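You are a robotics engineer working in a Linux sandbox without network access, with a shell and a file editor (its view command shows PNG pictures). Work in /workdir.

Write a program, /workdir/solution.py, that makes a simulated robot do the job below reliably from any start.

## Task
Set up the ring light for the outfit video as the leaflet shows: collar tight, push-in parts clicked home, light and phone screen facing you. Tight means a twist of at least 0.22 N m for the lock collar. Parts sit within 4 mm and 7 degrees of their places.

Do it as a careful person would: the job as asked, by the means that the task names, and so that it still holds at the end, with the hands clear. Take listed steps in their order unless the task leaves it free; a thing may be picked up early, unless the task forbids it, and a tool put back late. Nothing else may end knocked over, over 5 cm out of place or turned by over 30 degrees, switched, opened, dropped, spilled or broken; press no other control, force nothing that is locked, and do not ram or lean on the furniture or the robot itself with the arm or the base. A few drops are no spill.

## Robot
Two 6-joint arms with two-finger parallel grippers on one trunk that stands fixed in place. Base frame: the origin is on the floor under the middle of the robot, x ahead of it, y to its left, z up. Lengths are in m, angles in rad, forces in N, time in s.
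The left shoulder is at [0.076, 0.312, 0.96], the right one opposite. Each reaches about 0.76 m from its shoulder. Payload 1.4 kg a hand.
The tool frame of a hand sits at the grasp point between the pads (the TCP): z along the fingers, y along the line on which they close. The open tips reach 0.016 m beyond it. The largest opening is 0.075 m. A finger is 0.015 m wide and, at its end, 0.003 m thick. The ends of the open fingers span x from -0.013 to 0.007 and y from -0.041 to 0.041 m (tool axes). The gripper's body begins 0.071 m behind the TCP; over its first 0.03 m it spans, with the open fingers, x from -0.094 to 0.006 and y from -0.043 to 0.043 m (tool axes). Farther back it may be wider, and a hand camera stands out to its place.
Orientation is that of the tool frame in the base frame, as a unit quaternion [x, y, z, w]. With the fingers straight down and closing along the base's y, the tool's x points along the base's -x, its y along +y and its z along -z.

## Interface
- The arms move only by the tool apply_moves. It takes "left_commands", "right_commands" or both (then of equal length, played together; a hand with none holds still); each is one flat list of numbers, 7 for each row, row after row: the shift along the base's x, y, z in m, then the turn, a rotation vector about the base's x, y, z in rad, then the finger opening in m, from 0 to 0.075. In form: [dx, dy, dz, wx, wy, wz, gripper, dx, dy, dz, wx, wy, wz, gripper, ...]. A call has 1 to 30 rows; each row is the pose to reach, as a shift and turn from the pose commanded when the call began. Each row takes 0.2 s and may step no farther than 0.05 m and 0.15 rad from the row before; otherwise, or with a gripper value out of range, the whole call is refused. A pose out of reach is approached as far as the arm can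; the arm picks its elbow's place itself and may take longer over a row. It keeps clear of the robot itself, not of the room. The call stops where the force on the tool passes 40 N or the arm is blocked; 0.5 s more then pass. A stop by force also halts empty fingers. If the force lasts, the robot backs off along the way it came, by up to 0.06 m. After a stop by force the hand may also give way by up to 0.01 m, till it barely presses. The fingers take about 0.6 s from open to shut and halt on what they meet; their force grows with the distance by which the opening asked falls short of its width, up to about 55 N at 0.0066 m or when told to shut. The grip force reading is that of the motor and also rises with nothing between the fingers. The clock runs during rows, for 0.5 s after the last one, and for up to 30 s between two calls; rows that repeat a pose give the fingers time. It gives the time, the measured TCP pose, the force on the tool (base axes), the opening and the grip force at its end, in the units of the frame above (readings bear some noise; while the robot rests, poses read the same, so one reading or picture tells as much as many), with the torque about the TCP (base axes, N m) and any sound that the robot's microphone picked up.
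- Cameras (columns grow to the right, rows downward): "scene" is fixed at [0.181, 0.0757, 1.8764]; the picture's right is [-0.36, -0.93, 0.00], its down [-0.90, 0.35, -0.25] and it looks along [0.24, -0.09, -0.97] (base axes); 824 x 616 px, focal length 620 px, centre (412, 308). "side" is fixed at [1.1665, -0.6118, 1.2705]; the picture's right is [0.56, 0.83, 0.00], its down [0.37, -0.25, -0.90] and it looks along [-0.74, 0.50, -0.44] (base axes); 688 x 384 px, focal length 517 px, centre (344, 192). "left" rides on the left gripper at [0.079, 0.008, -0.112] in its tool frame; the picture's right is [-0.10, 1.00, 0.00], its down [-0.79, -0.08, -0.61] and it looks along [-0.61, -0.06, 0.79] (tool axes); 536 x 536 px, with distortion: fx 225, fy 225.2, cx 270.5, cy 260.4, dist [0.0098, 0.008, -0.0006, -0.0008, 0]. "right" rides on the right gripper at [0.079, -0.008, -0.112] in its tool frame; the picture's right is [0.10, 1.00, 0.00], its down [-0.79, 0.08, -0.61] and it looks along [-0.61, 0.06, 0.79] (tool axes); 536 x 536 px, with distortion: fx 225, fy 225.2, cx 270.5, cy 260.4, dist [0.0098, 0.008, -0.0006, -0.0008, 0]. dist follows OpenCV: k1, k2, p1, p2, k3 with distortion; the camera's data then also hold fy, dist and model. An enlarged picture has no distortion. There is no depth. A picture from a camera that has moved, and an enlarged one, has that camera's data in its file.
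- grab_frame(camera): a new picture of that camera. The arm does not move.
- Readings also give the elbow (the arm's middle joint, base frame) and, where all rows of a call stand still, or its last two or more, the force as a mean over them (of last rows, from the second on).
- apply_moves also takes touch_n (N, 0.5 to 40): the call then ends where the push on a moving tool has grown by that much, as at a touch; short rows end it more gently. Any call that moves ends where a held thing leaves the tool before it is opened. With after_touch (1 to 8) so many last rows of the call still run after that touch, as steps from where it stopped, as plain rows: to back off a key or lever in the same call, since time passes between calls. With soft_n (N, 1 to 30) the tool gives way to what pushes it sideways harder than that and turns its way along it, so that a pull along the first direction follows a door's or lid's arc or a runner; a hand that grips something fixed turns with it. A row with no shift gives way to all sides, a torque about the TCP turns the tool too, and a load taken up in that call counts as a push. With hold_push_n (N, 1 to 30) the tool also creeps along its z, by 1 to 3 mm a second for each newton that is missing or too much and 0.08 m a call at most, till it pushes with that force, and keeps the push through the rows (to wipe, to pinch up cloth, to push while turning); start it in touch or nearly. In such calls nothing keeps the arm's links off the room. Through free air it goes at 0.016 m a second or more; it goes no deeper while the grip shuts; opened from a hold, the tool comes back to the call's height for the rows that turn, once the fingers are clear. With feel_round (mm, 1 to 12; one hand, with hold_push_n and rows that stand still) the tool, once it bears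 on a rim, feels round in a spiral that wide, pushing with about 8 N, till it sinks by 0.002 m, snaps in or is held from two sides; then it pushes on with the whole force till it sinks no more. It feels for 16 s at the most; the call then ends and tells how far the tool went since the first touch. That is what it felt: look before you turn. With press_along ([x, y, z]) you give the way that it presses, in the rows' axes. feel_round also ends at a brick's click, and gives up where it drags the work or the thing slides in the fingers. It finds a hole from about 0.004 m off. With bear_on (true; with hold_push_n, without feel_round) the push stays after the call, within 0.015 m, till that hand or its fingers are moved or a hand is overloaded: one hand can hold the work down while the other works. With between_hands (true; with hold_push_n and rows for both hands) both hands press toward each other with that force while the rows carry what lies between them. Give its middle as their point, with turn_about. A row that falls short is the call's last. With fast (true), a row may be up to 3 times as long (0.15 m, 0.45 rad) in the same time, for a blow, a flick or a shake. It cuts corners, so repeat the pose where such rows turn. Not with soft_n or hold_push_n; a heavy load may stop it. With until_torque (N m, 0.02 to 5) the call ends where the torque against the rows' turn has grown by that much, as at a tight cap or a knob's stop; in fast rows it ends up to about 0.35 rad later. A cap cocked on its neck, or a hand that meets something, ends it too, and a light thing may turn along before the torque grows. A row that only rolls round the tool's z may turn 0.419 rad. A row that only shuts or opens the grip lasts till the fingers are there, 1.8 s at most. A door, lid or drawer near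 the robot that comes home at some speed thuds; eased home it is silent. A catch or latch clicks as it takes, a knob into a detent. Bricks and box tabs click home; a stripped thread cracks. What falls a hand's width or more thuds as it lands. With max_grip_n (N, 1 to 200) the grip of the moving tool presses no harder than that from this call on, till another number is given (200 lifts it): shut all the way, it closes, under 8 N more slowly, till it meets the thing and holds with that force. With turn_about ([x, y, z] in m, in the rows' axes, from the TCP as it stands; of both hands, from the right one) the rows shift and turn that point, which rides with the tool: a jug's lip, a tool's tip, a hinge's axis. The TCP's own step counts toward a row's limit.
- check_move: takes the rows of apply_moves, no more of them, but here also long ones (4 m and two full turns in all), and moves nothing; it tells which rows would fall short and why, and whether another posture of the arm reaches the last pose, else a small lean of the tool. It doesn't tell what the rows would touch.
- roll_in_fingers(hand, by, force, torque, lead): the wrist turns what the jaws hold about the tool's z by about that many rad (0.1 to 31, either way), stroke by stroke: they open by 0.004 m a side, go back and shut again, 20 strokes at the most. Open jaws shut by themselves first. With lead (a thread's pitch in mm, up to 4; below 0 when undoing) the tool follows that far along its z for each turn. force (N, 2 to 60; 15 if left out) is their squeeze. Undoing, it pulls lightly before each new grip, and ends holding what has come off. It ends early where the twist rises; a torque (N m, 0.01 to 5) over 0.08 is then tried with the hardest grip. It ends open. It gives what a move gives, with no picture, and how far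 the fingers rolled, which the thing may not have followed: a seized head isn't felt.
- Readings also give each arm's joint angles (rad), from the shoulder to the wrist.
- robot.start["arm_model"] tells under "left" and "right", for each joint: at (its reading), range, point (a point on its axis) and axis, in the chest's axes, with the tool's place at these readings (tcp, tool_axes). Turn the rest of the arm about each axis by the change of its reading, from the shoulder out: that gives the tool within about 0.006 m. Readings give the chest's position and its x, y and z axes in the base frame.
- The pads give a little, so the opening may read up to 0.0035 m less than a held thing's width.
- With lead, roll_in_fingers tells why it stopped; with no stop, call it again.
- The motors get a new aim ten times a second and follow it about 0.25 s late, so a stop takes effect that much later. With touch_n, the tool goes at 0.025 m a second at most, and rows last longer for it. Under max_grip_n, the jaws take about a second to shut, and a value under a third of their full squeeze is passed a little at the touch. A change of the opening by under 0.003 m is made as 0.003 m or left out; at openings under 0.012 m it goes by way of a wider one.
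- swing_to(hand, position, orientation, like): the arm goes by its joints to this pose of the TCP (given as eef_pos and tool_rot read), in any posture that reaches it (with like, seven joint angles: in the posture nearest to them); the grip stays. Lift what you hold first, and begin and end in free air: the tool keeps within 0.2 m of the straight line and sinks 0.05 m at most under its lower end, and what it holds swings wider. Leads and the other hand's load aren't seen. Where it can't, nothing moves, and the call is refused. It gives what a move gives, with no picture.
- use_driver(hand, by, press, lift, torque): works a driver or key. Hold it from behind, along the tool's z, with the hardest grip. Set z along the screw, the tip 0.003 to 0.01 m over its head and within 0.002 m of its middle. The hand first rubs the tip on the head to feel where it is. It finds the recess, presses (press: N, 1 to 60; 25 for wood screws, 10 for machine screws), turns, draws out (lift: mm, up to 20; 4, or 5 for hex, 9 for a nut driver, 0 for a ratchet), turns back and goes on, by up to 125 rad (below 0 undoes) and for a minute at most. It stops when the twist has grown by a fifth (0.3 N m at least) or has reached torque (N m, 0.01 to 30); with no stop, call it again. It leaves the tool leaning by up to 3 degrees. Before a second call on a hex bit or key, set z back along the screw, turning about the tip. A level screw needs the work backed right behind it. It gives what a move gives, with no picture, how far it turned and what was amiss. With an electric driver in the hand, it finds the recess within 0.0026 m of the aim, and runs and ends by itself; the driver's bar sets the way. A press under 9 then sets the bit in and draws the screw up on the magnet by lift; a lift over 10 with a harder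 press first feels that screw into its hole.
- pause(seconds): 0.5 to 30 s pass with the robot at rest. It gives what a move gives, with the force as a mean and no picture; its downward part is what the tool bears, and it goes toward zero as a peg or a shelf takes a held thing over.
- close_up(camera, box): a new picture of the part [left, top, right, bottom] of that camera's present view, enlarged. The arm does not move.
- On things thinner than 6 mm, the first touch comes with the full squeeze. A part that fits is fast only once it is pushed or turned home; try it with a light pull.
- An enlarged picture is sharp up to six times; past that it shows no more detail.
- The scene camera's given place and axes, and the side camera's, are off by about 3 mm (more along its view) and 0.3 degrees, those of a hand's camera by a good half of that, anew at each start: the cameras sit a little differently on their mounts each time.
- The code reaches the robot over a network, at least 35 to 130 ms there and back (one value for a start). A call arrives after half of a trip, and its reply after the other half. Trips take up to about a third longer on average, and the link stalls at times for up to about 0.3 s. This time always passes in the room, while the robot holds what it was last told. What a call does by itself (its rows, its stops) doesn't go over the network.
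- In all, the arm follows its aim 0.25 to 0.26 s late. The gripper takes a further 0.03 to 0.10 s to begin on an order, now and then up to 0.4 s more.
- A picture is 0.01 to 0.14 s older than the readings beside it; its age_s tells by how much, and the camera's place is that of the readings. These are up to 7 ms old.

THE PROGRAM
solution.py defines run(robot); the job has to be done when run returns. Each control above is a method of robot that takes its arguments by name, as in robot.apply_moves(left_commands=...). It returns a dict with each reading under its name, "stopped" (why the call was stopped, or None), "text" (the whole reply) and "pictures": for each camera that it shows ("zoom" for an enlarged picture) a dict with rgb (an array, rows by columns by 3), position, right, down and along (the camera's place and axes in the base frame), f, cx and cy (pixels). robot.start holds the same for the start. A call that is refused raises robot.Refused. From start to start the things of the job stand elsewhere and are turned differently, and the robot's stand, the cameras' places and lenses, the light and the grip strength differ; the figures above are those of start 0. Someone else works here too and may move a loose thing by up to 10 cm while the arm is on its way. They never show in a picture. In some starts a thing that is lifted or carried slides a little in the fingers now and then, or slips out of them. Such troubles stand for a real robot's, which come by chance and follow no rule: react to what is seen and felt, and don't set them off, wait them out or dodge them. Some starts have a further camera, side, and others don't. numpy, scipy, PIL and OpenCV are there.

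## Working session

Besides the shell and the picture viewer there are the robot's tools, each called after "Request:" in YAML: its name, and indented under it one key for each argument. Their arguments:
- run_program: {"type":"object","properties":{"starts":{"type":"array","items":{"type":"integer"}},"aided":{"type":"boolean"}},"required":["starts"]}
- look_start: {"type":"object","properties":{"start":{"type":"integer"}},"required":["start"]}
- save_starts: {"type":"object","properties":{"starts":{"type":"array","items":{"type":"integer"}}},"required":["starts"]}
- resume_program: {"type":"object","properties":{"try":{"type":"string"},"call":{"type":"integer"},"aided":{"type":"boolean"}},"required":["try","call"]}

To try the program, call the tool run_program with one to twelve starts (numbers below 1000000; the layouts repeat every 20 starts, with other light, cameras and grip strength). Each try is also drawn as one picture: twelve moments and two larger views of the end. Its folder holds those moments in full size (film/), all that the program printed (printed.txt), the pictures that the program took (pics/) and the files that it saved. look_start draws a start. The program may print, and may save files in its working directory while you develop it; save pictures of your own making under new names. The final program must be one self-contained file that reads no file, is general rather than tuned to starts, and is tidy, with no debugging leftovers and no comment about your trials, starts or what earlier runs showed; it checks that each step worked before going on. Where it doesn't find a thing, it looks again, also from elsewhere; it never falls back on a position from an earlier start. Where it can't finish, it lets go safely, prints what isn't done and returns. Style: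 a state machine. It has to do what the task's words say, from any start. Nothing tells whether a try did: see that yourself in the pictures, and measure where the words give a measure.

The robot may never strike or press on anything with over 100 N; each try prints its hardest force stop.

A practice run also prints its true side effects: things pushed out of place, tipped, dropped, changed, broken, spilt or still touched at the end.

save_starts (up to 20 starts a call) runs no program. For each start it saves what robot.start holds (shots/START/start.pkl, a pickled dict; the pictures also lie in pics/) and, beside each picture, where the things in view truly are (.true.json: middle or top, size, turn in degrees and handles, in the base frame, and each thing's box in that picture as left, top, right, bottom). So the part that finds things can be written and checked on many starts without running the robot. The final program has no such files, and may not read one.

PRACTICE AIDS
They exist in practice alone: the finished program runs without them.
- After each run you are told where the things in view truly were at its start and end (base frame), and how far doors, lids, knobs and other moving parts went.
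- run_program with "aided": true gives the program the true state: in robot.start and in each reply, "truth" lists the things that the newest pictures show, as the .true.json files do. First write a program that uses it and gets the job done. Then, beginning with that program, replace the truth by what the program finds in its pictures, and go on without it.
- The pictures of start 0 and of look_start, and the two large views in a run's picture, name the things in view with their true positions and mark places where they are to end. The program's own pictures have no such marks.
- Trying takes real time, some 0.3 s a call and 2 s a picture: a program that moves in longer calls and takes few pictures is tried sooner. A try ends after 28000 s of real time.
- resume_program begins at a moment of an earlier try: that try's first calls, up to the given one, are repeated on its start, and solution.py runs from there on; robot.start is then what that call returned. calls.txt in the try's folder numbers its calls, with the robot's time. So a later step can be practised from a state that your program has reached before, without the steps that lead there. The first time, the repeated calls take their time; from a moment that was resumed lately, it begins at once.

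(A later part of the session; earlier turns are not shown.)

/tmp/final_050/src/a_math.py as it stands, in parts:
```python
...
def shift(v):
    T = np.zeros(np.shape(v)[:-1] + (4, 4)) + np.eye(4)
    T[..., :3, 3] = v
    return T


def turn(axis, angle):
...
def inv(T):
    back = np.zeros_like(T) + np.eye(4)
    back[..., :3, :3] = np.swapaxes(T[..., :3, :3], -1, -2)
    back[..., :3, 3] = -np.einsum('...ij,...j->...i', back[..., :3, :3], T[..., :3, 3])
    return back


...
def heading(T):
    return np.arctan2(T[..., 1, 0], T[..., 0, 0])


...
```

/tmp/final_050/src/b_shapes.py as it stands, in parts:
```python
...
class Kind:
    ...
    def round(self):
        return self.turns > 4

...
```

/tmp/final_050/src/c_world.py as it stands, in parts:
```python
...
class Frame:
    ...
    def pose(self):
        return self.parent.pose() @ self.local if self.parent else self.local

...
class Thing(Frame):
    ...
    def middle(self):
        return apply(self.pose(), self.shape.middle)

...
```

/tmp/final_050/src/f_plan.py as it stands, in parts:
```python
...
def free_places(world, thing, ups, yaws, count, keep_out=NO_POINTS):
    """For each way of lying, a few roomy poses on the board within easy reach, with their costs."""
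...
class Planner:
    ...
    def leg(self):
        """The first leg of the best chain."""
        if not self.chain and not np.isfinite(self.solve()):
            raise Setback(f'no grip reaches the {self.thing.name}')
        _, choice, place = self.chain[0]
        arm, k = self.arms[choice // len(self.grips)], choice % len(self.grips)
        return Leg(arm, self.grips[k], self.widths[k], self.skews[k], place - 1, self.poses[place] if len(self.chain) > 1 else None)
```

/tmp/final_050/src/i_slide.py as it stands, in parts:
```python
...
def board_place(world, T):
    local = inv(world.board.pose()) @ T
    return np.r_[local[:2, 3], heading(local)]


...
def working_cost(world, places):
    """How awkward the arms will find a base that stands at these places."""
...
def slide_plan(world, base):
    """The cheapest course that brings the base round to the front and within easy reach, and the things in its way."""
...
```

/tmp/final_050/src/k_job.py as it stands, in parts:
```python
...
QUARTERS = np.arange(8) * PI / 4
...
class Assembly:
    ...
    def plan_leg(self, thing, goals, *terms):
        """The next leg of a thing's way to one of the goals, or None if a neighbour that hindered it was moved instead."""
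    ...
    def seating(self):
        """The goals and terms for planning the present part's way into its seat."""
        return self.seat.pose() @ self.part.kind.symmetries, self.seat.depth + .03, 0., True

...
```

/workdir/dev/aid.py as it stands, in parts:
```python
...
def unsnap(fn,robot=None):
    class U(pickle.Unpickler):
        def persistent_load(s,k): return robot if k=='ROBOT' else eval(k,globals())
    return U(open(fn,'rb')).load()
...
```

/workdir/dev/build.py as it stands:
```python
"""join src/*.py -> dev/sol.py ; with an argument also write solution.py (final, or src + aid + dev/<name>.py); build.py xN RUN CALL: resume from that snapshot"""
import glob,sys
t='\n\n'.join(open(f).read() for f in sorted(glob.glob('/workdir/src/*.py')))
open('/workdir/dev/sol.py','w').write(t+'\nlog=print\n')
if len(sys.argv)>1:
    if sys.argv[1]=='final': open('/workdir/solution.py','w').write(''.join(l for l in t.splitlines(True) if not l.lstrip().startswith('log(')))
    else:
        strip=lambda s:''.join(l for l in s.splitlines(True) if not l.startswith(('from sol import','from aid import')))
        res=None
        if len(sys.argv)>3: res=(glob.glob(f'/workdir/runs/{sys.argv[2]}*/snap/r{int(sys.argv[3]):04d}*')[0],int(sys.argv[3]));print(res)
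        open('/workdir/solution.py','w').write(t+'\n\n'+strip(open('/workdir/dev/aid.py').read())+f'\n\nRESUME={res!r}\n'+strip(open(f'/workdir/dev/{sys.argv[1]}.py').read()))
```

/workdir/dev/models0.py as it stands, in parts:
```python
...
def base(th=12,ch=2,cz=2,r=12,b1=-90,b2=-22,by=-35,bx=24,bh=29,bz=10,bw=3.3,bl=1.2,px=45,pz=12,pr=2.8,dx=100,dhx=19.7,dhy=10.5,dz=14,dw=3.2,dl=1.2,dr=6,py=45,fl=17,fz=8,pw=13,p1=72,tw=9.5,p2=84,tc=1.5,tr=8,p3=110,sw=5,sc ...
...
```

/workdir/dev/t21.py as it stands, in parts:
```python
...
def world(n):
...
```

View /workdir/runs/050_start130/film.png

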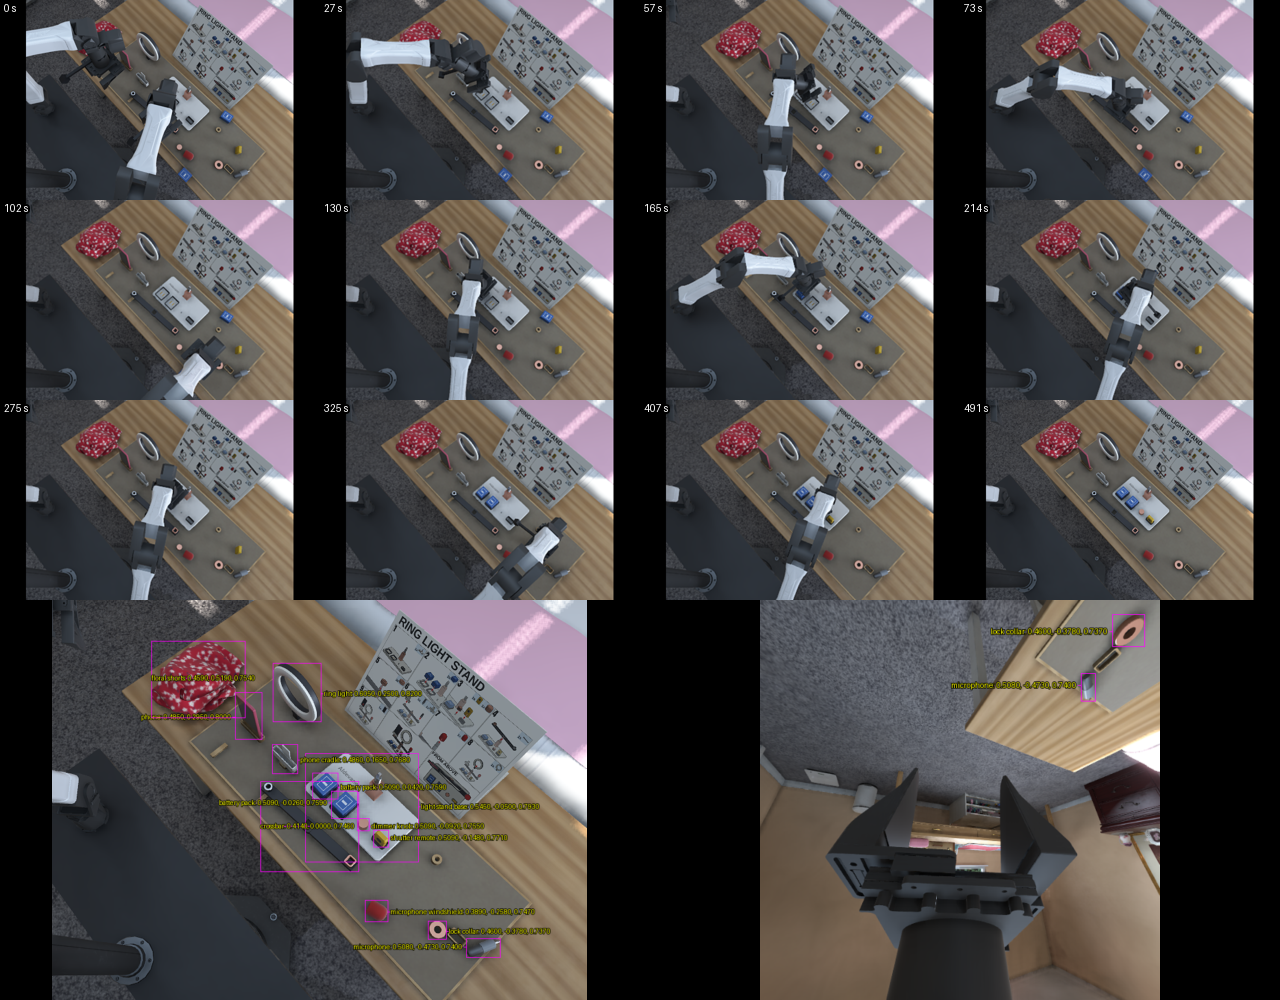

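```bash
cd /workdir/dev; grep -n "PLAN crossbar\|STATE.*crossbar\|SETBACK\|STATE place" ../runs/046_start90/log.txt | cut -c1-200; ls ../runs/046_start90/snap | grep "^r" | head -30 | tr '\n' ' '; sed -n 70,100p aid.py; sed -n 1,262p ../src/i_slide.py
```

```text
52:#33 STATE place_base battery t 67.3 wall 139
56:#35 PLAN crossbar 2/5:l3>5 w 0.032 cpu1.0
77:#55 STATE place_base battery t 104.6 wall 201
98:#76 STATE place_base battery t 143.5 wall 272
139:#112 STATE place_base battery t 172.5 wall 355
350:#270 STATE choose crossbar t 400.0 wall 764
352:#272 STATE fetch crossbar t 400.0 wall 768
353:#272 PLAN crossbar 1/16:l0>0,r40>40 w 0.032 cpu2.2
369:#290 STATE choose crossbar t 441.6 wall 830
370:#292 STATE fetch crossbar t 441.6 wall 833
371:#292 PLAN crossbar 3/5:r40>40 w 0.027 cpu0.3
381:#302 STATE insert crossbar t 462.3 wall 857
408:#321 STATE inspect crossbar t 498.7 wall 915
412:#322 STATE tick_off crossbar t 498.7 wall 916
r0000_survey.pkl r0033_place_base.pkl r0055_place_base.pkl r0076_place_base.pkl r0098_survey.pkl r0112_place_base.pkl r0114_fetch.pkl r0125_insert.pkl r0145_inspect.pkl r0148_fetch.pkl r0161_insert.pkl r0184_inspect.pkl r0187_fetch.pkl r0210_fetch.pkl r0220_insert.pkl r0238_inspect.pkl r0242_fetch.pkl r0250_insert.pkl r0269_inspect.pkl r0272_fetch.pkl r0292_fetch.pkl r0302_insert.pkl r0321_inspect.pkl r0324_fetch.pkl r0335_insert.pkl r0350_inspect.pkl r0351_screw.pkl r0463_fetch.pkl r0475_insert.pkl r0494_inspect.pkl     if LIVE[0]:
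        os.makedirs('fit',exist_ok=True);T=view.T;view.T=C0
        im=overlay(view,*([f] if r else [Outline(view,thing.shape,T0),f]));view.T=T
        cv2.putText(im,f'#{n} {view.camera.name} {thing.name} '+('%.2f'%f.quality if f else ''),(4,20),0,.7,(255,255,0),2);cv2.imwrite(f'fit/{tag}.jpg',im[:,:,::-1],[cv2.IMWRITE_JPEG_QUALITY,85])
    return r
World.sight=_s;World.fit=_f
_follow=Arm.follow
def _fo(self,path,opening=None,pushes=None,free=True,**o):
    before=(self.q.copy(),self.aim.copy(),self.drag.copy());r=_follow(self,path,opening,pushes,free,**o)
    if LIVE[0]:
        with open('moves.pkl','ab') as f: pickle.dump((LIVE[0].n,self.side,free and not r,*before,np.array(path),self.q.copy(),self.drag.copy()),f)
    d=difference(self.true_links(path[-1])[-1],self.pose())
    log('  move',self.side,len(path),sys._getframe(1).f_code.co_name,sys._getframe(2).f_code.co_name,'at',(self.pose()[:3,3]*1e3).round(),'short',(d[:3]*1e3).round(1),'%.1fdeg'%np.degrees(norm(d[3:])),'F',self.force.round(),'w%.1f'%(self.width*1e3),*(('push',pushes[-1][:3].round()) if pushes is not None else ()),*((o,) if o else ()));return r
Arm.follow=_fo
def chain_text(P):
    s=''
    for a,c,b in P.chain:
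        k=c%len(P.grips);tl=[np.degrees(np.arccos(np.clip(-(P.poses[i]@P.grips[k])[2,2],-1,1))) for i in (a,b)]
        s+='%s%.0f>%.0f%s,'%(P.arms[c//len(P.grips)].side[0],*tl,'~%.0f'%np.degrees(P.skews[k]) if P.skews[k] else '')
    return '%.0f/%.0f:%s'%(P.costs[P.chain[0][:2]],P.price(P.chain),s[:-1]) if P.chain else 'none'
_solve=Planner.solve
def _p(self,*a,**k):
    t=time.process_time();r=_solve(self,*a,**k)
    log('PLAN',self.thing.name,chain_text(self),'w',self.widths[self.chain[0][1]%len(self.grips)] if self.chain else '','cpu%.1f'%(time.process_time()-t));return r
Planner.solve=_p
KINDS={'base':BASE,'battery':BATTERY,'remote':REMOTE,'knob':KNOB,'collar':COLLAR,'microphone':MICROPHONE,'windshield':WINDSHIELD,'cradle':CRADLE,'ring':RING,'phone':PHONE,'crossbar':CROSSBAR}
def seed(robot):
    """world with things found from the truth's rough places"""
    w=World(Rec(robot));tr=list(robot.start['truth'])
    for a in w.arms: a.follow(a.paced(np.linspace(a.q,a.home,12),.036))
    w.robot.grab_frame(camera='scene');tr=w.robot.truth;T={}
# ---------------------------------------------------------------------------------------------------------------------
# The base is too heavy to lift, so it is slid and turned by its post. Its places are (x, y, yaw) on the board.

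PLATE = np.array([.13, .075])
SWEEP_ROOM = .016
WORK_ROOM = .022
FEET = box((-115, 115), (-60, 60), (0,))
FELT_EDGE = .163
SAFE_EDGE = .14
END_LIFT = .006
END_LIFTS = (8., 10., 12., 14.)
LONGEST_LIFT_LEAD = .07
SLIDE_FRICTION = 9.
FRICTION_RADIUS = .1
SWING_TOLLS = {.06: 0., .03: 3.}


def on_board(world, places):
    return world.board.pose() @ shift(places * [1, 1, 0]) @ turn(2, places[..., 2])


def board_place(world, T):
    local = inv(world.board.pose()) @ T
    return np.r_[local[:2, 3], heading(local)]


def stretch(way):
    """How far a change of place takes the plate's rim."""
    return norm(way[..., :2]) + FRICTION_RADIUS * abs(way[..., 2])


def course_through(*places, spacing=.012):
    legs = [np.linspace(a, b, int(stretch(b - a) / spacing) + 2)[1:] for a, b in zip(places, places[1:]) if stretch(b - a) > MM]
    return np.concatenate([[places[0]], *legs])


def swing(pivot, yaw, radius):
    """Places that bring the plate round to the front about a point near its front edge, so that the post is pulled, not wrung."""
    yaws = np.linspace(yaw, 0, int(abs(yaw) / .22) + 2)
    return np.c_[pivot[:2] + radius * np.c_[-np.sin(yaws), np.cos(yaws)], yaws]


def plate_gaps(places, points):
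    """Distances of points on the board from the plate, at each of its places."""
    away = points[:, :2] - places[:, None, :2]
    c, s = np.cos(places[:, 2:]), np.sin(places[:, 2:])
    local = np.stack([c * away[..., 0] + s * away[..., 1], c * away[..., 1] - s * away[..., 0]], -1)
    return norm((abs(local) - PLATE + .012).clip(0)) - .012


def feet_across(places):
    """How far each foot stands from the board's middle line, at each place."""
    return abs(places[..., 1:2] + np.stack([np.sin(places[..., 2]), np.cos(places[..., 2])], -1) @ FEET[:, :2].T)


def overhang(places):
    return max(feet_across(places).max() - SAFE_EDGE, 0)


def caught(place):
    """Whether a foot hangs over the board's edge, where it would drag the board along."""
    return feet_across(place).max() > FELT_EDGE


def swept_points(world, course):
    """Points over all the floor that the plate passes on its course."""
    x, y = np.meshgrid(np.linspace(-1, 1, 24), np.linspace(-1, 1, 16))
    plate = np.c_[np.c_[x.ravel(), y.ravel()] * (PLATE + SWEEP_ROOM), np.full(x.size, .012)]
    return apply(on_board(world, course[::-2]), plate).reshape(-1, 3)


def working_cost(world, places):
    """How awkward the arms will find a base that stands at these places."""
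    T = on_board(world, places)
    post, socket = (apply(T, np.array([[x, POST[1], 0]]) * MM)[:, 0, :2] for x in (0, -SOCKET))
    reaches = np.c_[norm(post - world.right.shoulder[:2]) - .45, norm(socket - world.left.shoulder[:2]) - .52,
                    norm(post - world.left.shoulder[:2]) - .61].clip(0)
    return reaches @ [25, 15, 25] + reaches ** 2 @ [250, 100, 250]


def slide_plan(world, base):
    """The cheapest course that brings the base round to the front and within easy reach, and the things in its way."""
    start, back = board_place(world, base.pose()), inv(world.board.pose())
    others = [thing for thing in world.things if thing.known and thing is not base and not thing.rides_on(base)]
    outlines = []
    for thing in others:
        points = apply(back @ thing.pose(), thing.shape.cloud)
        points = points[points[:, 2] > .003]
        outlines.append(points[np.unique(np.round(points[:, :2] / .008), axis=0, return_index=True)[1]])
    points, firsts = np.concatenate(outlines), np.cumsum([0] + [len(outline) for outline in outlines[:-1]])
    prices = np.array([{CROSSBAR: 4.}.get(thing.kind, 1.5 if thing.kind.loose else 1e3) + 3 * thing.moves for thing in others])
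    leeway = plate_gaps(start[None], points)[0] - .003

    def met(places, room):
        return np.logical_or.reduceat((plate_gaps(places, points) < np.minimum(room, leeway)).any(0), firsts)

    def swept(*places):
        return met(course_through(*places, spacing=.025), SWEEP_ROOM)

    if caught(start):
        inside = start - [0, np.sign(start[1]) * overhang(start), 0]
        return course_through(start, inside), list(itertools.compress(others, swept(start, inside)))

    def grid(xs, ys):
        return np.array([(x, y, 0) for x in xs for y in ys]) * MM

    goals = np.r_[grid(range(10, 200, 15), range(-78, 50, 15)), [np.clip(start * [1, 1, 0], [0, -.095, 0], [.2, .06, 0])]]
    crowding = np.logical_or.reduceat(plate_gaps(goals, points) < WORK_ROOM * (goals != goals[-1]).any(1)[:, None] * .3
                                      + WORK_ROOM * .7, firsts, 1)
    goal_costs = working_cost(world, goals)
    likely = np.argsort(goal_costs + crowding @ prices)[:40]
    pivots = list(grid(range(-25, 141, 25), range(-85, 16, 20))) if abs(start[2]) > .15 else []
    turns, offers = [], []
    for radius, yaw in itertools.product(SWING_TOLLS, (start[2], start[2] - np.sign(start[2]) * 2 * PI)):
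        for pivot in [start - swing(ORIGIN, yaw, radius)[0], *pivots] if abs(yaw) < 4 else []:
            places = np.r_[[np.r_[start[:2], yaw]], swing(pivot, yaw, radius)]
            before = swept(*places)
            toll = abs(yaw) * (SWING_TOLLS[radius] + .2 * working_cost(world, places[1:]).mean() + 60 * overhang(places[1:]))
            toll += 600 * max(overhang(course_through(*places)) - max(overhang(start), .012), 0)
            toll += 2 * stretch(np.diff(places, axis=0)).sum()
            if before @ prices < 1e3:
                offers += [(toll + 2 * stretch(goals[k] - places[-1]) + goal_costs[k], before | crowding[k], len(turns), goals[k])
                           for k in likely]
                turns.append(places)

    @lru_cache(None)
    def parking_cost(bar, n):
        """The crossbar is so long that a turn has to leave it a place to lie."""
        keep_out = swept_points(world, course_through(*turns[n]))
        return 2 * min(free_places(world, bar, [bar.kind.lying(bar.pose())], (0, PI / 2), 1, keep_out)[1], default=20)

    best = np.inf, None, None
    for cost, hit, n, goal in sorted(offers, key=lambda offer: offer[0] + offer[1] @ prices):
        if cost + hit @ prices >= best[0]:
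            break
        hit = hit | swept(turns[n][-1], goal)
        cost += hit @ prices + sum(parking_cost(thing, n) for thing in itertools.compress(others, hit) if thing.kind is CROSSBAR)
        best = min(best, (cost, hit, (*turns[n], goal)), key=lambda offer: offer[0])
    if best[0] > 1e3:
        raise Setback('the base is hemmed in')
    return course_through(*best[2]), list(itertools.compress(others, best[1]))


def teeters(world, thing):
    """Whether a thing lies so near an edge that a jolt to the board might tip it or roll it off."""
    if thing.parent or thing.moves > 2:
        return False
    T, half = inv(world.board.pose()) @ thing.pose(), BOARD.shape.high[:2]
    middle = apply(T, thing.shape.middle)[:2]
    if thing.kind is CROSSBAR:
        return middle[1] < -.14 and T[2, :3] @ thing.kind.lying(T) < .99
    rolls = thing.kind.round and abs(T[2, 2]) < .3
    return rolls and (abs(middle) < half).all() and (abs(middle) + .012 * abs(T[1::-1, 2]) > half).any()


def slide_grip(world, base, course):
    """The arm and grip that take the base farthest along its course, and how many places of it they cover."""
    grips, widths, costs, _ = base.kind.grips
    spanning = (costs == 0) & (-.78 < grips[:, 2, 2]) & (grips[:, 2, 2] < -.3)
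    grips, widths = grips[spanning] @ shift(.006 * UP), widths[spanning]
    tools = on_board(world, course)[:, None] @ grips
    cloud, offers = world.obstacles(without=[thing for thing in world.things if thing is base or thing.rides_on(base)]), []
    for arm in world.arms:
        strains = strain(arm.solve(tools))
        strains[0] = np.maximum(strains[0], strain(arm.solve(backed(tools[0], STAND_OFF))))
        covered = np.logical_and.accumulate(strains < 4.5)
        for k in np.flatnonzero(covered[1]):
            count = covered[:, k].sum()
            cost = strains[:count, k].mean() + world.snag_costs(tools[0, k]) - count - 8 * (count == len(course))
            offers.append((cost, arm, k, count))
    found = []
    for cost, arm, k, count in sorted(offers, key=lambda offer: offer[0]):
        if found and cost > min(offer[0] for offer in found):
            break

        def clear(T, opening=widths[k]):
            return world.gap(arm.body(arm.true_links(arm.solve(T)), opening), cloud) > .012

        if clear(backed(tools[0, k], STAND_OFF), OPEN):
            cut = next((n for n in range(count) if not clear(tools[n, k])), count)
            while cut > 1 and not (np.isfinite(strain(arm.solve(backed(tools[cut - 1, k], STAND_OFF))))
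                                   and clear(backed(tools[cut - 1, k], STAND_OFF), OPEN)):
                cut -= 1
            if cut > 1:
                found.append((cost + count - cut + 8 * (cut < count == len(course)), Leg(arm, grips[k], widths[k]), cut))
    if not found:
        raise Setback('no grip can slide the base')
    return min(found, key=lambda offer: offer[0])[1:]


def drag(hands, base, leg, places, lag):
    """Drag the gripped base through a few places, leading it by its friction and its lag. Returns whether it went freely."""
    world, arm = hands.world, leg.arm
    ways = np.diff(places, axis=0)[[*range(len(places) - 1), -1]]
    aims = on_board(world, np.r_[places[1:], places[-1:]] + np.outer(np.linspace(0, 1, len(places) + 1)[1:] ** .5, lag))
    pushes = [wrench(world.board.pose()[:3, :2] @ way[:2], T[:3, 3], way[2] * FRICTION_RADIUS * UP)
              for T, way in zip(aims, unit(ways * [1, 1, FRICTION_RADIUS]) * SLIDE_FRICTION)]
    path = arm.solve(aims @ leg.grip)
    free = np.isfinite(strain(path)).all() and not arm.follow(path, pushes=pushes, free=False)
    base.loosen([4, 4, 4], [3, 3, 8], about=arm.pose()[:3, 3])
    hands.check_hold(arm)
    return free


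def lift_in(hands, base, leg, course):
    """Bring caught feet back onto the board: lift that end of the gripped base, harder till it rises, then draw it inward."""
    arm = leg.arm
    start, end = arm.pose(), FEET[feet_across(course[0]) > FELT_EDGE].mean(0)
    way = np.diff(on_board(hands.world, course[[0, -1]])[:, :3, 3], axis=0)[0]
    upward = wrench(UP, apply(base.pose(), .4 * end))
    lead = difference(arm.tool(arm.q + arm.give(arm.q, upward) - arm.give(arm.q, NO_WRENCH)), arm.tool(arm.q))

    def heave(lift, shares):
        path = arm.solve(shift(np.outer(shares, way)) @ raised(start, END_LIFT))
        led = min(lift, LONGEST_LIFT_LEAD / norm(lead[:3]))
        pushes = [led * upward + wrench(3 * share * unit(way), start[:3, 3]) for share in shares]
        arm.follow(path, pushes=pushes, free=False, hold_push_n=lift, press_along=[0, 0, 1])
        log('LIFT', lift, led, (arm.pose() - start)[:3, 3] * 1e3, way * 1e3, arm.force, arm.torque)

    for lift in END_LIFTS:
        heave(lift, np.zeros(10))
        if (arm.pose() - start)[2, 3] > END_LIFT:
            break
    heave(lift, np.r_[np.zeros(6), np.linspace(0, 1, 9), 1])
    arm.slacken(arm.solve(raised(arm.pose(), (start - arm.pose())[2, 3])))
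    base.loosen([4, 4, 4], [3, 3, 8], about=arm.pose()[:3, 3])
    hands.check_hold(arm)


def drag_along(hands, base, leg, course):
    """Take the gripped base along the course, a stretch at a time, for as long as it follows the hand."""
    world, arm = hands.world, leg.arm
    parts, lag = np.array_split(np.arange(1, len(course)), -(-len(course) // 5)), np.zeros(3)
    for part in parts + [parts[-1][-1:]] * 2:
        if not drag(hands, base, leg, course[part[0] - 1:part[-1] + 1], lag):
            break
        place = board_place(world, base.pose())
        miss = course[part[-1]] - place
        miss[2] = (miss[2] + PI) % (2 * PI) - PI
        slipped = abs(arm.width - arm.held_width) > .0035 or (arm.pose() - base.pose() @ leg.grip)[2, 3] > .009
        log('SLIDE miss', miss * 1e3, 'tilt', base.pose()[:3, 2], 'z', base.pose()[2, 3], slipped)
        arrived = part[-1] == len(course) - 1 and norm(miss[:2]) < .008 and abs(miss[2]) < .03
        if arrived or slipped or caught(place) or norm(miss[:2]) > .025 or abs(miss[2]) > .3:
            break
        lag = (lag + .7 * miss).clip([-.02, -.02, -.12], [.02, .02, .12])


def slide(hands, base, course):
    """Move the base as far along its course as one grip allows, and see where it and the board are then."""
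    world = hands.world
    leg, count = slide_grip(world, base, course)
    hands.grip(base, leg)
    (lift_in if caught(course[0]) else drag_along)(hands, base, leg, course[:count])
    hands.let_go(leg.arm)
    base.put(on_board(world, board_place(world, base.pose())), [6, 6, .7], [.4, .4, 3])
    for thing in world.things:
        if thing.known and not thing.parent and thing not in (base, world.leaflet):
            thing.loosen([4, 4, 0], [0, 0, .4])
    if not world.look(leg.arm.camera, base):
        raise Setback('the base is not where it was slid to')
    world.park(leg.arm)
    world.board.known = look_at_board(world, world.scene)
```

```bash
cd /workdir/dev; python build.py; cat > /tmp/e.py <<'EOF'
from aid import *
A0,_=unsnap('/workdir/runs/046_start90/snap/r0033_place_base.pkl')
P0={n:t.pose().copy() for n,t in A0.parts.items()};B0=A0.world.board.pose()
print('board',B0[:3,3],'bar',P0['crossbar'][:3,3],np.degrees(heading(P0['crossbar'])),P0['crossbar'][2,:3])
c,h=slide_plan(A0.world,A0.base);print(c[0],c[-1],[t.name for t in h],working_cost(A0.world,c[[0,-1]]))
for dx,dy,dyaw in [(0,0,0),(0,-.003,-2),(.003,-.003,-2),(-.003,0,-2),(0,0,-4),(.003,0,2)]:
    A,_=unsnap('/workdir/runs/046_start90/snap/r0272_fetch.pkl');w=A.world
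    w.board.local=B0
    for n,t in A.parts.items():
        if not t.parent: t.local=P0[n].copy()
    bar=A.parts['crossbar'];m=bar.middle();bar.local=shift(m+[dx,dy,0])@turn(2,np.radians(dyaw))@shift(-m)@bar.local
    try: leg=A.plan_leg(bar,*A.seating());print(dx,dy,dyaw,leg.arm.side,leg.width,None if leg.stopover is None else (leg.stopover[:3,3],np.degrees(heading(leg.stopover))))
    except Exception as e: print(dx,dy,dyaw,repr(e))
    poses,costs=free_places(w,bar,bar.kind.rests,QUARTERS,3)
    if dx==dy==dyaw==0:
        for T,c in zip(poses,costs):
            if T[2,2]>.9: print('   ',T[:3,3].round(3),np.degrees(heading(T)).round(),c)
EOF
./py /tmp/e.py
```

```text
board [ 0.5  -0.05  0.73] bar [0.41 0.   0.73] 95.9296568603675 [ 0.02 -0.05  1.  ]
[-0.    0.04  0.  ] [ 0.03 -0.08  0.  ] ['crossbar', 'knob'] [9.05 0.38]
PLAN crossbar none w  cpu1.4
PLAN crossbar none w  cpu0.0
0 0 0 Setback('no grip reaches the crossbar')
    [0.39 0.03 0.73] -90.0 0.03752469693093197
    [0.39 0.1  0.73] -90.0 0.10030796072102688
    [ 0.36 -0.04  0.73] -90.0 0.248216138171363
    [ 0.41 -0.18  0.73] -45.0 0.9400564092260288
    [ 0.46 -0.23  0.73] -45.0 1.13589824406648
    [ 0.51 -0.28  0.73] -45.0 1.4938329289028331
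    [ 0.45 -0.32  0.73] 0.0 1.4095522000053378
    [ 0.52 -0.32  0.73] 0.0 1.8740386425232298
    [0.47 0.37 0.73] 0.0 3.2822538211854395
    [ 0.42 -0.32  0.73] 45.0 1.2587351099576756
    [0.39 0.03 0.73] 90.0 0.03752469693093197
    [0.39 0.1  0.73] 90.0 0.10030796072102688
    [ 0.36 -0.04  0.73] 90.0 0.248216138171363
    [ 0.41 -0.18  0.73] 135.0 0.9400564092260288
    [ 0.46 -0.23  0.73] 135.0 1.13589824406648
    [ 0.51 -0.28  0.73] 135.0 1.4938329289028331
    [ 0.45 -0.32  0.73] -180.0 1.4095522000053378
    [ 0.52 -0.32  0.73] -180.0 1.8740386425232298
    [0.47 0.37 0.73] -180.0 3.2822538211854395
    [ 0.42 -0.32  0.73] -135.0 1.2587351099576756
PLAN crossbar none w  cpu1.4
PLAN crossbar none w  cpu0.0
0 -0.003 -2 Setback('no grip reaches the crossbar')
PLAN crossbar none w  cpu1.3
PLAN crossbar none w  cpu0.0
0.003 -0.003 -2 Setback('no grip reaches the crossbar')
PLAN crossbar none w  cpu1.3
PLAN crossbar none w  cpu0.0
-0.003 0 -2 Setback('no grip reaches the crossbar')
PLAN crossbar none w  cpu1.3
PLAN crossbar none w  cpu0.0
0 0 -4 Setback('no grip reaches the crossbar')
PLAN crossbar none w  cpu1.6
PLAN crossbar none w  cpu0.0
0.003 0 2 Setback('no grip reaches the crossbar')
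```

```bash
cd /workdir/dev; cat > /tmp/e.py <<'EOF'
from aid import *
import glob
for d in sorted(glob.glob('/workdir/runs/04[67]_*')):
    f=sorted(glob.glob(d+'/snap/r*'))
    out=[]
    for fn in f:
        if 'place_base' in fn or fn==f[-1]:
            try: A,_=unsnap(fn)
            except Exception as e: continue
            w=A.world
            if fn==f[-1]:
                bar=A.parts['crossbar']
                out.append('END %.1f bar-base yaw %.1f'%(working_cost(w,board_place(w,A.base.pose())[None])[0],np.degrees(heading(inv(A.base.pose())@bar.pose()))))
            elif not out:
                out.append('start %.1f'%working_cost(w,board_place(w,A.base.pose())[None]*[1,1,0])[0])
    print(d[-12:],*out)
EOF
./py /tmp/e.py; cd ..; for s in 122 126 127; do grep -v "close_up$\|apply_moves$" runs/050_start$s/calls.txt | head -8 | cut -c1-200; done; cat src/j_screw.py
```

```text
/046_start80 start 11.6 END 0.0 bar-base yaw 0.3
/046_start82 start 12.8 END 1.0 bar-base yaw 0.5
/046_start83 start 1.9 END 0.0 bar-base yaw -0.4
/046_start86 start 12.7 END 1.2 bar-base yaw 0.1
/046_start87 start 7.4 END 4.1 bar-base yaw -0.0
/046_start88 start 8.8 END 1.8 bar-base yaw -0.1
/046_start89 start 16.2 END 0.2 bar-base yaw 0.2
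/046_start90 start 9.1 END 0.7 bar-base yaw -0.4
/046_start91 start 4.7 END 0.0 bar-base yaw -0.7
/046_start93 start 4.9 END 0.0 bar-base yaw 1.3
/046_start96 start 9.3 END 0.0 bar-base yaw 0.0
/046_start97 start 4.7 END 3.3 bar-base yaw -0.0
047_start100 start 9.6 END 0.8 bar-base yaw 0.2
047_start101 start 4.3 END 0.2 bar-base yaw -0.1
047_start104 start 4.9 END 0.1 bar-base yaw -0.7
047_start105 start 18.9 END 7.1 bar-base yaw 0.1
047_start108 start 10.9 END 0.0 bar-base yaw 0.0
047_start109 start 15.8 END 0.0 bar-base yaw -0.1
047_start111 start 5.5 END 1.9 bar-base yaw 0.1
047_start112 start 2.6 END 0.4 bar-base yaw 0.1
047_start114 start 6.6 END 1.6 bar-base yaw -0.7
047_start115 start 4.4 END 0.4 bar-base yaw -0.1
047_start118 start 8.4 END 0.2 bar-base yaw 0.2
047_start119 start 8.8 END 0.4 bar-base yaw -0.5
71 115.0 s swing_to
93 146.6 s swing_to
95 147.7 s swing_to
149 199.6 s swing_to
186 240.6 s swing_to
227 281.9 s swing_to
273 331.4 s swing_to
275 333.7 s swing_to
49 85.5 s swing_to
67 104.6 s swing_to
115 158.3 s swing_to
117 160.5 s swing_to
119 161.4 s swing_to
122 165.4 s swing_to
123 166.2 s swing_to
152 210.1 s swing_to
50 90.8 s swing_to
66 111.8 s swing_to
68 112.9 s swing_to
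102 150.0 s swing_to
104 151.4 s swing_to
140 191.9 s swing_to
142 193.1 s swing_to
175 228.9 s swing_to
# ---------------------------------------------------------------------------------------------------------------------
# Screwing the collar down, stroke by stroke

STROKE_STEP = PI / 24
LONGEST_STROKE = 20
GENTLE_STROKE = 1.7
MOST_STROKES = 45
COLLAR_DOWN = .0863
COLLAR_WIDTH = .037
COLLAR_JAWS = .056
TIGHT_READING = .42


def collar_grips(yaws, tilt):
    """Tool poses about the collar's foot that keep the fingertips above the crossbar."""
    return shift((.0065 + .007 * abs(np.sin(tilt))) * UP) @ turn(2, yaws) @ turn(1, PI - tilt) @ shift(-FINGERTIP)


def plan_stroke(world, foot):
    """The arm, lean and yaws of a long and easy clockwise stroke round a point."""
    yaws, offers = np.arange(3 * PI / 2, -3 * PI / 2, -STROKE_STEP), []
    for arm, tilt in itertools.product(world.arms, np.radians([0, 10, 20, 30])):
        tools = shift(foot) @ collar_grips(yaws, tilt)
        strains = np.maximum(strain(arm.solve(tools)), strain(arm.solve(raised(tools, .02))))
        for count in range(4, LONGEST_STROKE + 1, 2):
            costs = np.lib.stride_tricks.sliding_window_view(strains, count + 1).max(1) + 40 / count + 4 * tilt
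            offers += [(costs[k], arm, tilt, yaws[k:k + count + 1]) for k in np.argsort(costs)[:6] if np.isfinite(costs[k])]
    clouds = {arm: world.obstacles(without=[thing for thing in world.things if thing.kind is COLLAR]) for arm in world.arms}
    for _, arm, tilt, yaws in sorted(offers, key=lambda offer: offer[0]):
        if all(world.arm_gap(arm, q, clouds[arm], .05) > .003 for q in arm.solve(shift(foot) @ collar_grips(yaws[::2], tilt))):
            return arm, tilt, yaws
    raise Setback('no hand can turn the collar')


def bears_twist(arm, foot):
    """Lean on the gripped collar with a set torque; whether the wrist's reading stays well above tight."""
    steady, lead = 0, TIGHT_READING + .18
    for _ in range(14):
        arm.drag = np.array([0, 0, 0, 0, 0, 1.])
        if arm.follow([arm.q] * 3, pushes=[wrench(ORIGIN, foot, -UP * lead)] * 3, free=False):
            break
        reading = (arm.torque + cross(arm.pose()[:3, 3] - foot, arm.force))[2]
        log('TWIST', reading, arm.width)
        steady = steady + 1 if reading > TIGHT_READING and abs(arm.width - COLLAR_WIDTH) < .004 else 0
        if steady == 2:
            return True
        lead += .02 * (reading < TIGHT_READING + .03)
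    return False


def screw_down(world, collar):
    """Run the collar down its thread, the last turn slowly, until it is tight on the crossbar."""
    base = collar.parent

    def foot():
        return apply(base.pose(), np.array(POST) * MM + collar.local[2, 3] * UP)

    def tool(yaw, height=0.):
        return shift(foot() + height * UP) @ collar_grips(yaw, tilt)

    arm, tilt, yaws = plan_stroke(world, foot())
    world.park(world.other(arm))
    world.travel(arm, arm.solve(tool(yaws[0], .04)), COLLAR_JAWS)
    stopped, heights = None, []
    for _ in range(MOST_STROKES):
        collar.loosen([.1, .1, .7], .2)
        base.loosen([.5, .5, .1], [.1, .1, .5])
        if collar not in world.look(arm.camera, base, collar):
            raise Setback('the collar is not on its thread')
        heights.append(collar.local[2, 3] - COLLAR_DOWN)
        log('COLLAR', heights[-1] * 1e3, stopped)
        gentle = bool(stopped) or heights[-1] < .0016
        arm.line(tool(yaws[0]), .008)
        arm.settle(tool(yaws[0]), .002, .0015, .03, tries=2)
        arm.work_fingers(0., max_grip_n=200. if gentle else 20.)
        stroke = np.linspace(yaws[0], max(yaws[-1], yaws[0] - GENTLE_STROKE), 30) if gentle else yaws
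        stalled = len(heights) > 3 and heights[-4] - heights[-1] < .0005
        tight = False
        if abs(arm.width - COLLAR_WIDTH) < .004:
            pushes = [wrench(-3 * UP * (stalled and heights[-1] > .006), foot())] * len(stroke[1:])
            stopped = arm.follow(arm.solve(tool(stroke[1:])), pushes=pushes, free=False, until_torque=.3 if gentle else .2)
            tight = gentle and (stopped or stalled) and heights[-1] < .0025 and bears_twist(arm, foot())
        arm.work_fingers(COLLAR_JAWS)
        if tight:
            arm.line(raised(arm.pose(), .05), .01)
            return
        turned = (yaws[0] - heading(arm.pose() @ turn(1, PI)) + 1) % (2 * PI) - 1
        arm.follow(arm.solve(tool(np.linspace(yaws[0] - turned, yaws[0], 2 + int(abs(turned) / STROKE_STEP)), .004)))
    raise Setback('the collar does not tighten')
```

```bash
cd /workdir; cat src/d_arm.py
```

```text
# ---------------------------------------------------------------------------------------------------------------------
# One arm: its readings, its true pose, and rows that allow for its soft, sticky joints

GRAVITY = 9.81
LINK_MASSES = ((1, (0, 0, .13), 1.2), (2, (-.05, 0, .12), 1.), (3, (.03, 0, .06), .45), (4, (0, 0, .02), .35),
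               (5, (0, 0, .03), .6))
WOBBLE = np.array([2.5, 3., 3., 3., 3., 3.]) * MM
USUAL_ERRORS = np.r_[np.zeros(12), -2, 0, 0, 0, -1, -.7, 1.5, .7, 5] * MM
ERROR_SPREAD = np.r_[WOBBLE, [.008] * 3, [.05] * 3, [.001] * 6, .0015, .0015, .005]
BACKLASH = .004
NO_WRENCH = np.zeros(6)
JOINT_CHOICES = np.array(list(itertools.product((0, 1), repeat=6)))


def camera_pose(picture):
    left, _, right = np.linalg.svd(np.c_[picture['right'], picture['down'], picture['along']])
    T = shift(np.array(picture['position'], float))
    T[:3, :3] = left @ right
    return T


def wrench(force, at, torque=ORIGIN):
    """A force at a point, and a torque, as one wrench about the origin."""
    return np.r_[force, cross(np.asarray(at), np.asarray(force)) + torque]


class Arm:
    def __init__(self, world, side):
        start = world.robot.start
        self.world, self.side, self.sign = world, side, 1 if side == 'left' else -1
        self.shoulder = np.array(start['chest position']) + [.06, .3 * self.sign, 0]
        self.parent = Frame(world.state, None, shift(self.shoulder), [.01] * 3 + [.008] * 3)
        self.errors = USUAL_ERRORS.copy()
        self.play, self.drag, self.band = np.zeros(6), np.zeros(6), DEAD_BAND.copy()
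        self.held, self.weight, self.held_width, self.in_step = None, 0., 0., False
        self.q = None
        self.read(start)
        self.aim, self.opening = self.q.copy(), OPEN
        world.state.join(self, ERROR_SPREAD)
        picture = start['pictures'][side]
        self.mount = inv(self.tool(self.q)) @ camera_pose(picture)
        self.camera = Frame(world.state, self, self.mount, [.0017] * 3 + [.003] * 3)
        self.camera.name, self.camera.picture = side, picture
        self.home = np.array([.75 * self.sign, -.25, 1.5, 1.4, 0, 0])

    def tool(self, q):
        return link_poses(shift(self.shoulder), q)[-1]

    def parked(self):
        return abs(self.q - self.home).max() < .1

    def holds_on(self):
        return self.width > self.held_width / 2

    def read(self, reply):
        a = reply[self.side + '_joint angles']
        self.note_angles(np.array([a[0], a[1], a[3], a[4], a[5] - PI / 2, a[6]]) * [-self.sign, 1, 1, 1, -self.sign, -self.sign])
        self.width = reply[self.side + '_width']
        self.force, self.torque = np.array(reply[self.side + '_ft_force']), np.array(reply[self.side + '_ft_torque'])

    def read_camera(self, picture):
        """A picture's pose tells the joint angles at its own time, and more finely."""
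        miss = untwist(camera_pose(picture) @ inv(self.tool(self.q) @ self.mount))
        twists = joint_twists(shift(self.shoulder), self.q)
        self.note_angles(self.q + np.linalg.solve(twists.T @ twists + 1e-4 * np.eye(6), twists.T @ miss))

    def note_angles(self, q):
        if self.q is not None:
            self.play = np.clip(self.play + (q - self.q) / BACKLASH, -1, 1)
        self.q, self.known = q, {}
        self.effects = self.error_effects(q, self.play)

    def error_effects(self, q, play):
        """How wobble, offsets, backlash and sag take the joints from their readings."""
        links = link_poses(np.eye(4), q)
        reaches = [(k, mass, apply(links[k], np.array(centre))) for k, centre, mass in LINK_MASSES]
        loads = [GRAVITY * sum(mass * cross(links[j][:3, 1], at - links[j][:3, 3]) @ -UP for k, mass, at in reaches if k >= j)
                 for j in (1, 2, 3)]
        return np.c_[np.eye(6), np.eye(6), np.diag(play), np.eye(6)[:, 1:4] * loads]

    def angles(self):
        return self.q + self.effects @ self.errors

    def links(self):
        if 'links' not in self.known:
            self.known['links'] = self.true_links(self.q)
        return self.known['links']

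    def pose(self):
        return self.links()[-1]

    def twists(self):
        if 'twists' not in self.known:
            self.known['twists'] = joint_twists(self.parent.local, self.angles()) @ self.effects
        return self.known['twists']

    def correct(self, step):
        self.errors, self.known = self.errors + step, {}

    def solve(self, T):
        """The readings at which the tool truly has these poses."""
        return joint_angles(self.parent.local, T) - self.effects @ self.errors

    def true_links(self, q):
        return link_poses(self.parent.local, q + self.effects @ self.errors)

    def body(self, links, opening):
        """Its convex pieces with their poses."""
        return [(hand_hulls(opening), links[-1])] + [(hulls, links[k]) for k, hulls in LIMBS.items()]

    def give(self, q, push):
        """How far the joints' springs yield under the load and a wrench that the tool exerts."""
        true = q + self.effects @ self.errors
        if self.held:
            centre = apply(self.true_links(q)[-1] @ self.held.local, self.held.kind.shape.middle * [1, 1, .5])
            push = push + wrench(self.weight * UP, centre)
        return push @ joint_twists(self.parent.local, true) * COMPLIANCE

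    def send(self, aims, openings, **options):
        """Command joint aims, row after row. Returns why the robot stopped, if it did."""
        todo = list(zip(aims, openings))
        while todo:
            origin = self.tool(self.aim)
            rows, sent, last = [], [self.aim], np.zeros(6)
            while todo and len(rows) < 30 and norm(last[3:]) < 2.7:
                row = difference(self.tool(todo[0][0]), origin)
                if norm(row[:3] - last[:3]) > .049 or norm(row[3:] - last[3:]) > .147:
                    todo.insert(0, ((todo[0][0] + sent[-1]) / 2, todo[0][1]))
                    continue
                aim, self.opening = todo.pop(0)
                rows.append([*row, min(self.opening, OPEN)])
                sent.append(aim)
                last = row
            stopped = self.world.move(**{self.side + '_commands': np.ravel(rows).tolist()}, **options)
            self.aim = self.q.copy() if stopped else sent[-1]
            if stopped:
                self.slacken()
                return stopped
        return None

    def slacken(self, q=None):
        """Command outright the pose at which the arm rests (or that of q): stops and contacts leave the command unsure."""
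        aim = (self.q if q is None else q) + self.give(self.q, NO_WRENCH)
        T, (a, b, c, d, e, f) = self.tool(aim), aim.tolist()
        self.drag, self.in_step = np.zeros(6), False
        with contextlib.suppress(self.world.robot.Refused):
            self.world.note(self.world.robot.swing_to(
                hand=self.side, position=T[:3, 3].tolist(), orientation=Rotation.from_matrix(T[:3, :3]).as_quat().tolist(),
                like=[-self.sign * a, b, 0., c, d, PI / 2 - self.sign * e, -self.sign * f]))
            self.aim = aim
            return
        log('SWING REFUSED')

    def follow(self, path, opening=None, pushes=None, free=True, **options):
        """Take the joint readings through a path. Where it is not free, the hand touches something at its end."""
        start, dragged = self.q, self.drag
        aims, anchor, play = [], start.copy(), self.play
        for before, q, push in zip([start, *path], path, [NO_WRENCH] * len(path) if pushes is None else pushes):
            moving = abs(q - anchor) > .0008
            self.drag = np.where(moving, np.sign(q - anchor), self.drag)
            anchor = np.where(moving, q, anchor)
            play = np.clip(play + (q - before) / BACKLASH, -1, 1)
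            aims.append(q + self.band * self.drag + self.give(q, push))
        stopped = self.send(aims, [self.opening if opening is None else opening] * len(aims), **options)
        short = difference(self.tool(path[-1]), self.tool(self.q))
        if free and not stopped and (norm(short[:3]) > .028 or norm(short[3:]) > .08):
            stopped = 'something held it back'
            self.slacken()
        self.play = np.where(abs(path - start).max(0) > 4 * BACKLASH, play, self.play)
        self.note_angles(self.q)
        keep = np.exp(-abs(self.q - start).max() / .2)
        self.errors[:6] *= keep
        self.world.state.renew(slice(self.slot.start, self.slot.start + 6), WOBBLE, keep)
        if free and not stopped:
            if self.in_step and keep > .8 and self.q[2] > .85:
                overshoot = ((self.q - path[-1]) * self.drag * (self.drag * dragged < 0)).clip(-.006, .006)
                self.band = np.clip(self.band - .12 * overshoot, .5 * DEAD_BAND, 1.7 * DEAD_BAND)
            self.aim = self.q + self.band * self.drag + self.give(self.q, NO_WRENCH)
        self.in_step = free and not stopped
        return stopped

    def paced(self, path, pace):
        """Rows along a path of joint angles, easing in and out; pace is the longest step of the tool."""
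        tools = self.tool(path)
        steps = np.maximum(norm(np.diff(tools[:, :3, 3], axis=0)), norm(np.diff(tools[:, :3, :3], axis=0)).max(1) / 3)
        marks = np.r_[0, np.cumsum(steps + 1e-9)]
        count = int(np.ceil(marks[-1] / pace)) + 2
        speeds = np.minimum(np.arange(1, count + 1), np.arange(count, 0, -1) - .3).clip(None, 2.)
        return np.stack([np.interp(np.cumsum(speeds) / speeds.sum() * marks[-1], marks, q) for q in path.T], 1)

    def straight(self, T, start=None, count=9):
        """Joint readings along the straight way of the tool to T."""
        start = self.pose() if start is None else start
        way = difference(T, start)
        path = self.solve(np.array([twist(way * share, start[:3, 3]) @ start for share in np.linspace(0, 1, count)]))
        if (path[:, 2] < .25).any() or (np.minimum(path - LOWEST, HIGHEST - path) < -.03).any():
            raise Setback(f'the {self.side} arm cannot reach there')
        return path.clip(LOWEST, HIGHEST)

    def line(self, T, pace=.012, **options):
        return self.follow(self.paced(self.straight(T), pace), **options)

    def settle(self, T, across=.0012, upward=.0012, angle=.02, point=None, tries=3):
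        """Bring the tool close to T, judged at a point that it carries, with only those joints that are worth the jolt."""
        tolerances = np.array([across, across, upward, angle, angle, angle])
        for _ in range(tries):
            at = self.pose()[:3, 3] if point is None else apply(self.pose(), point)
            miss = untwist(T @ inv(self.pose()), at) / tolerances
            effects = adjoint(shift(-at)) @ joint_twists(self.parent.local, self.angles()) / tolerances[:, None]
            chosen = effects * JOINT_CHOICES[:, None]
            steps = np.linalg.pinv(chosen) @ miss
            left = norm(miss - steps @ effects.T) ** 2 + ((chosen * STICK_SLIP) ** 2).sum((1, 2))
            best = left.argmin()
            log('  settle', miss * tolerances * 1e3, JOINT_CHOICES[best], steps[best] * 1e3)
            if miss @ miss < max(1.3, left[best] + .4):
                break
            self.drag = np.where(abs(steps[best]) > .0008, self.drag, self.drag.clip(-.5, .5))
            self.follow(self.q + np.outer([.5, 1], steps[best]))

    def work_fingers(self, opening, **options):
        """Open or shut with the joints' springs slack."""
        self.drag = np.zeros(6)
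        return self.send([self.q + self.give(self.q, NO_WRENCH)] * 3, [self.opening, opening, opening], **options)
```

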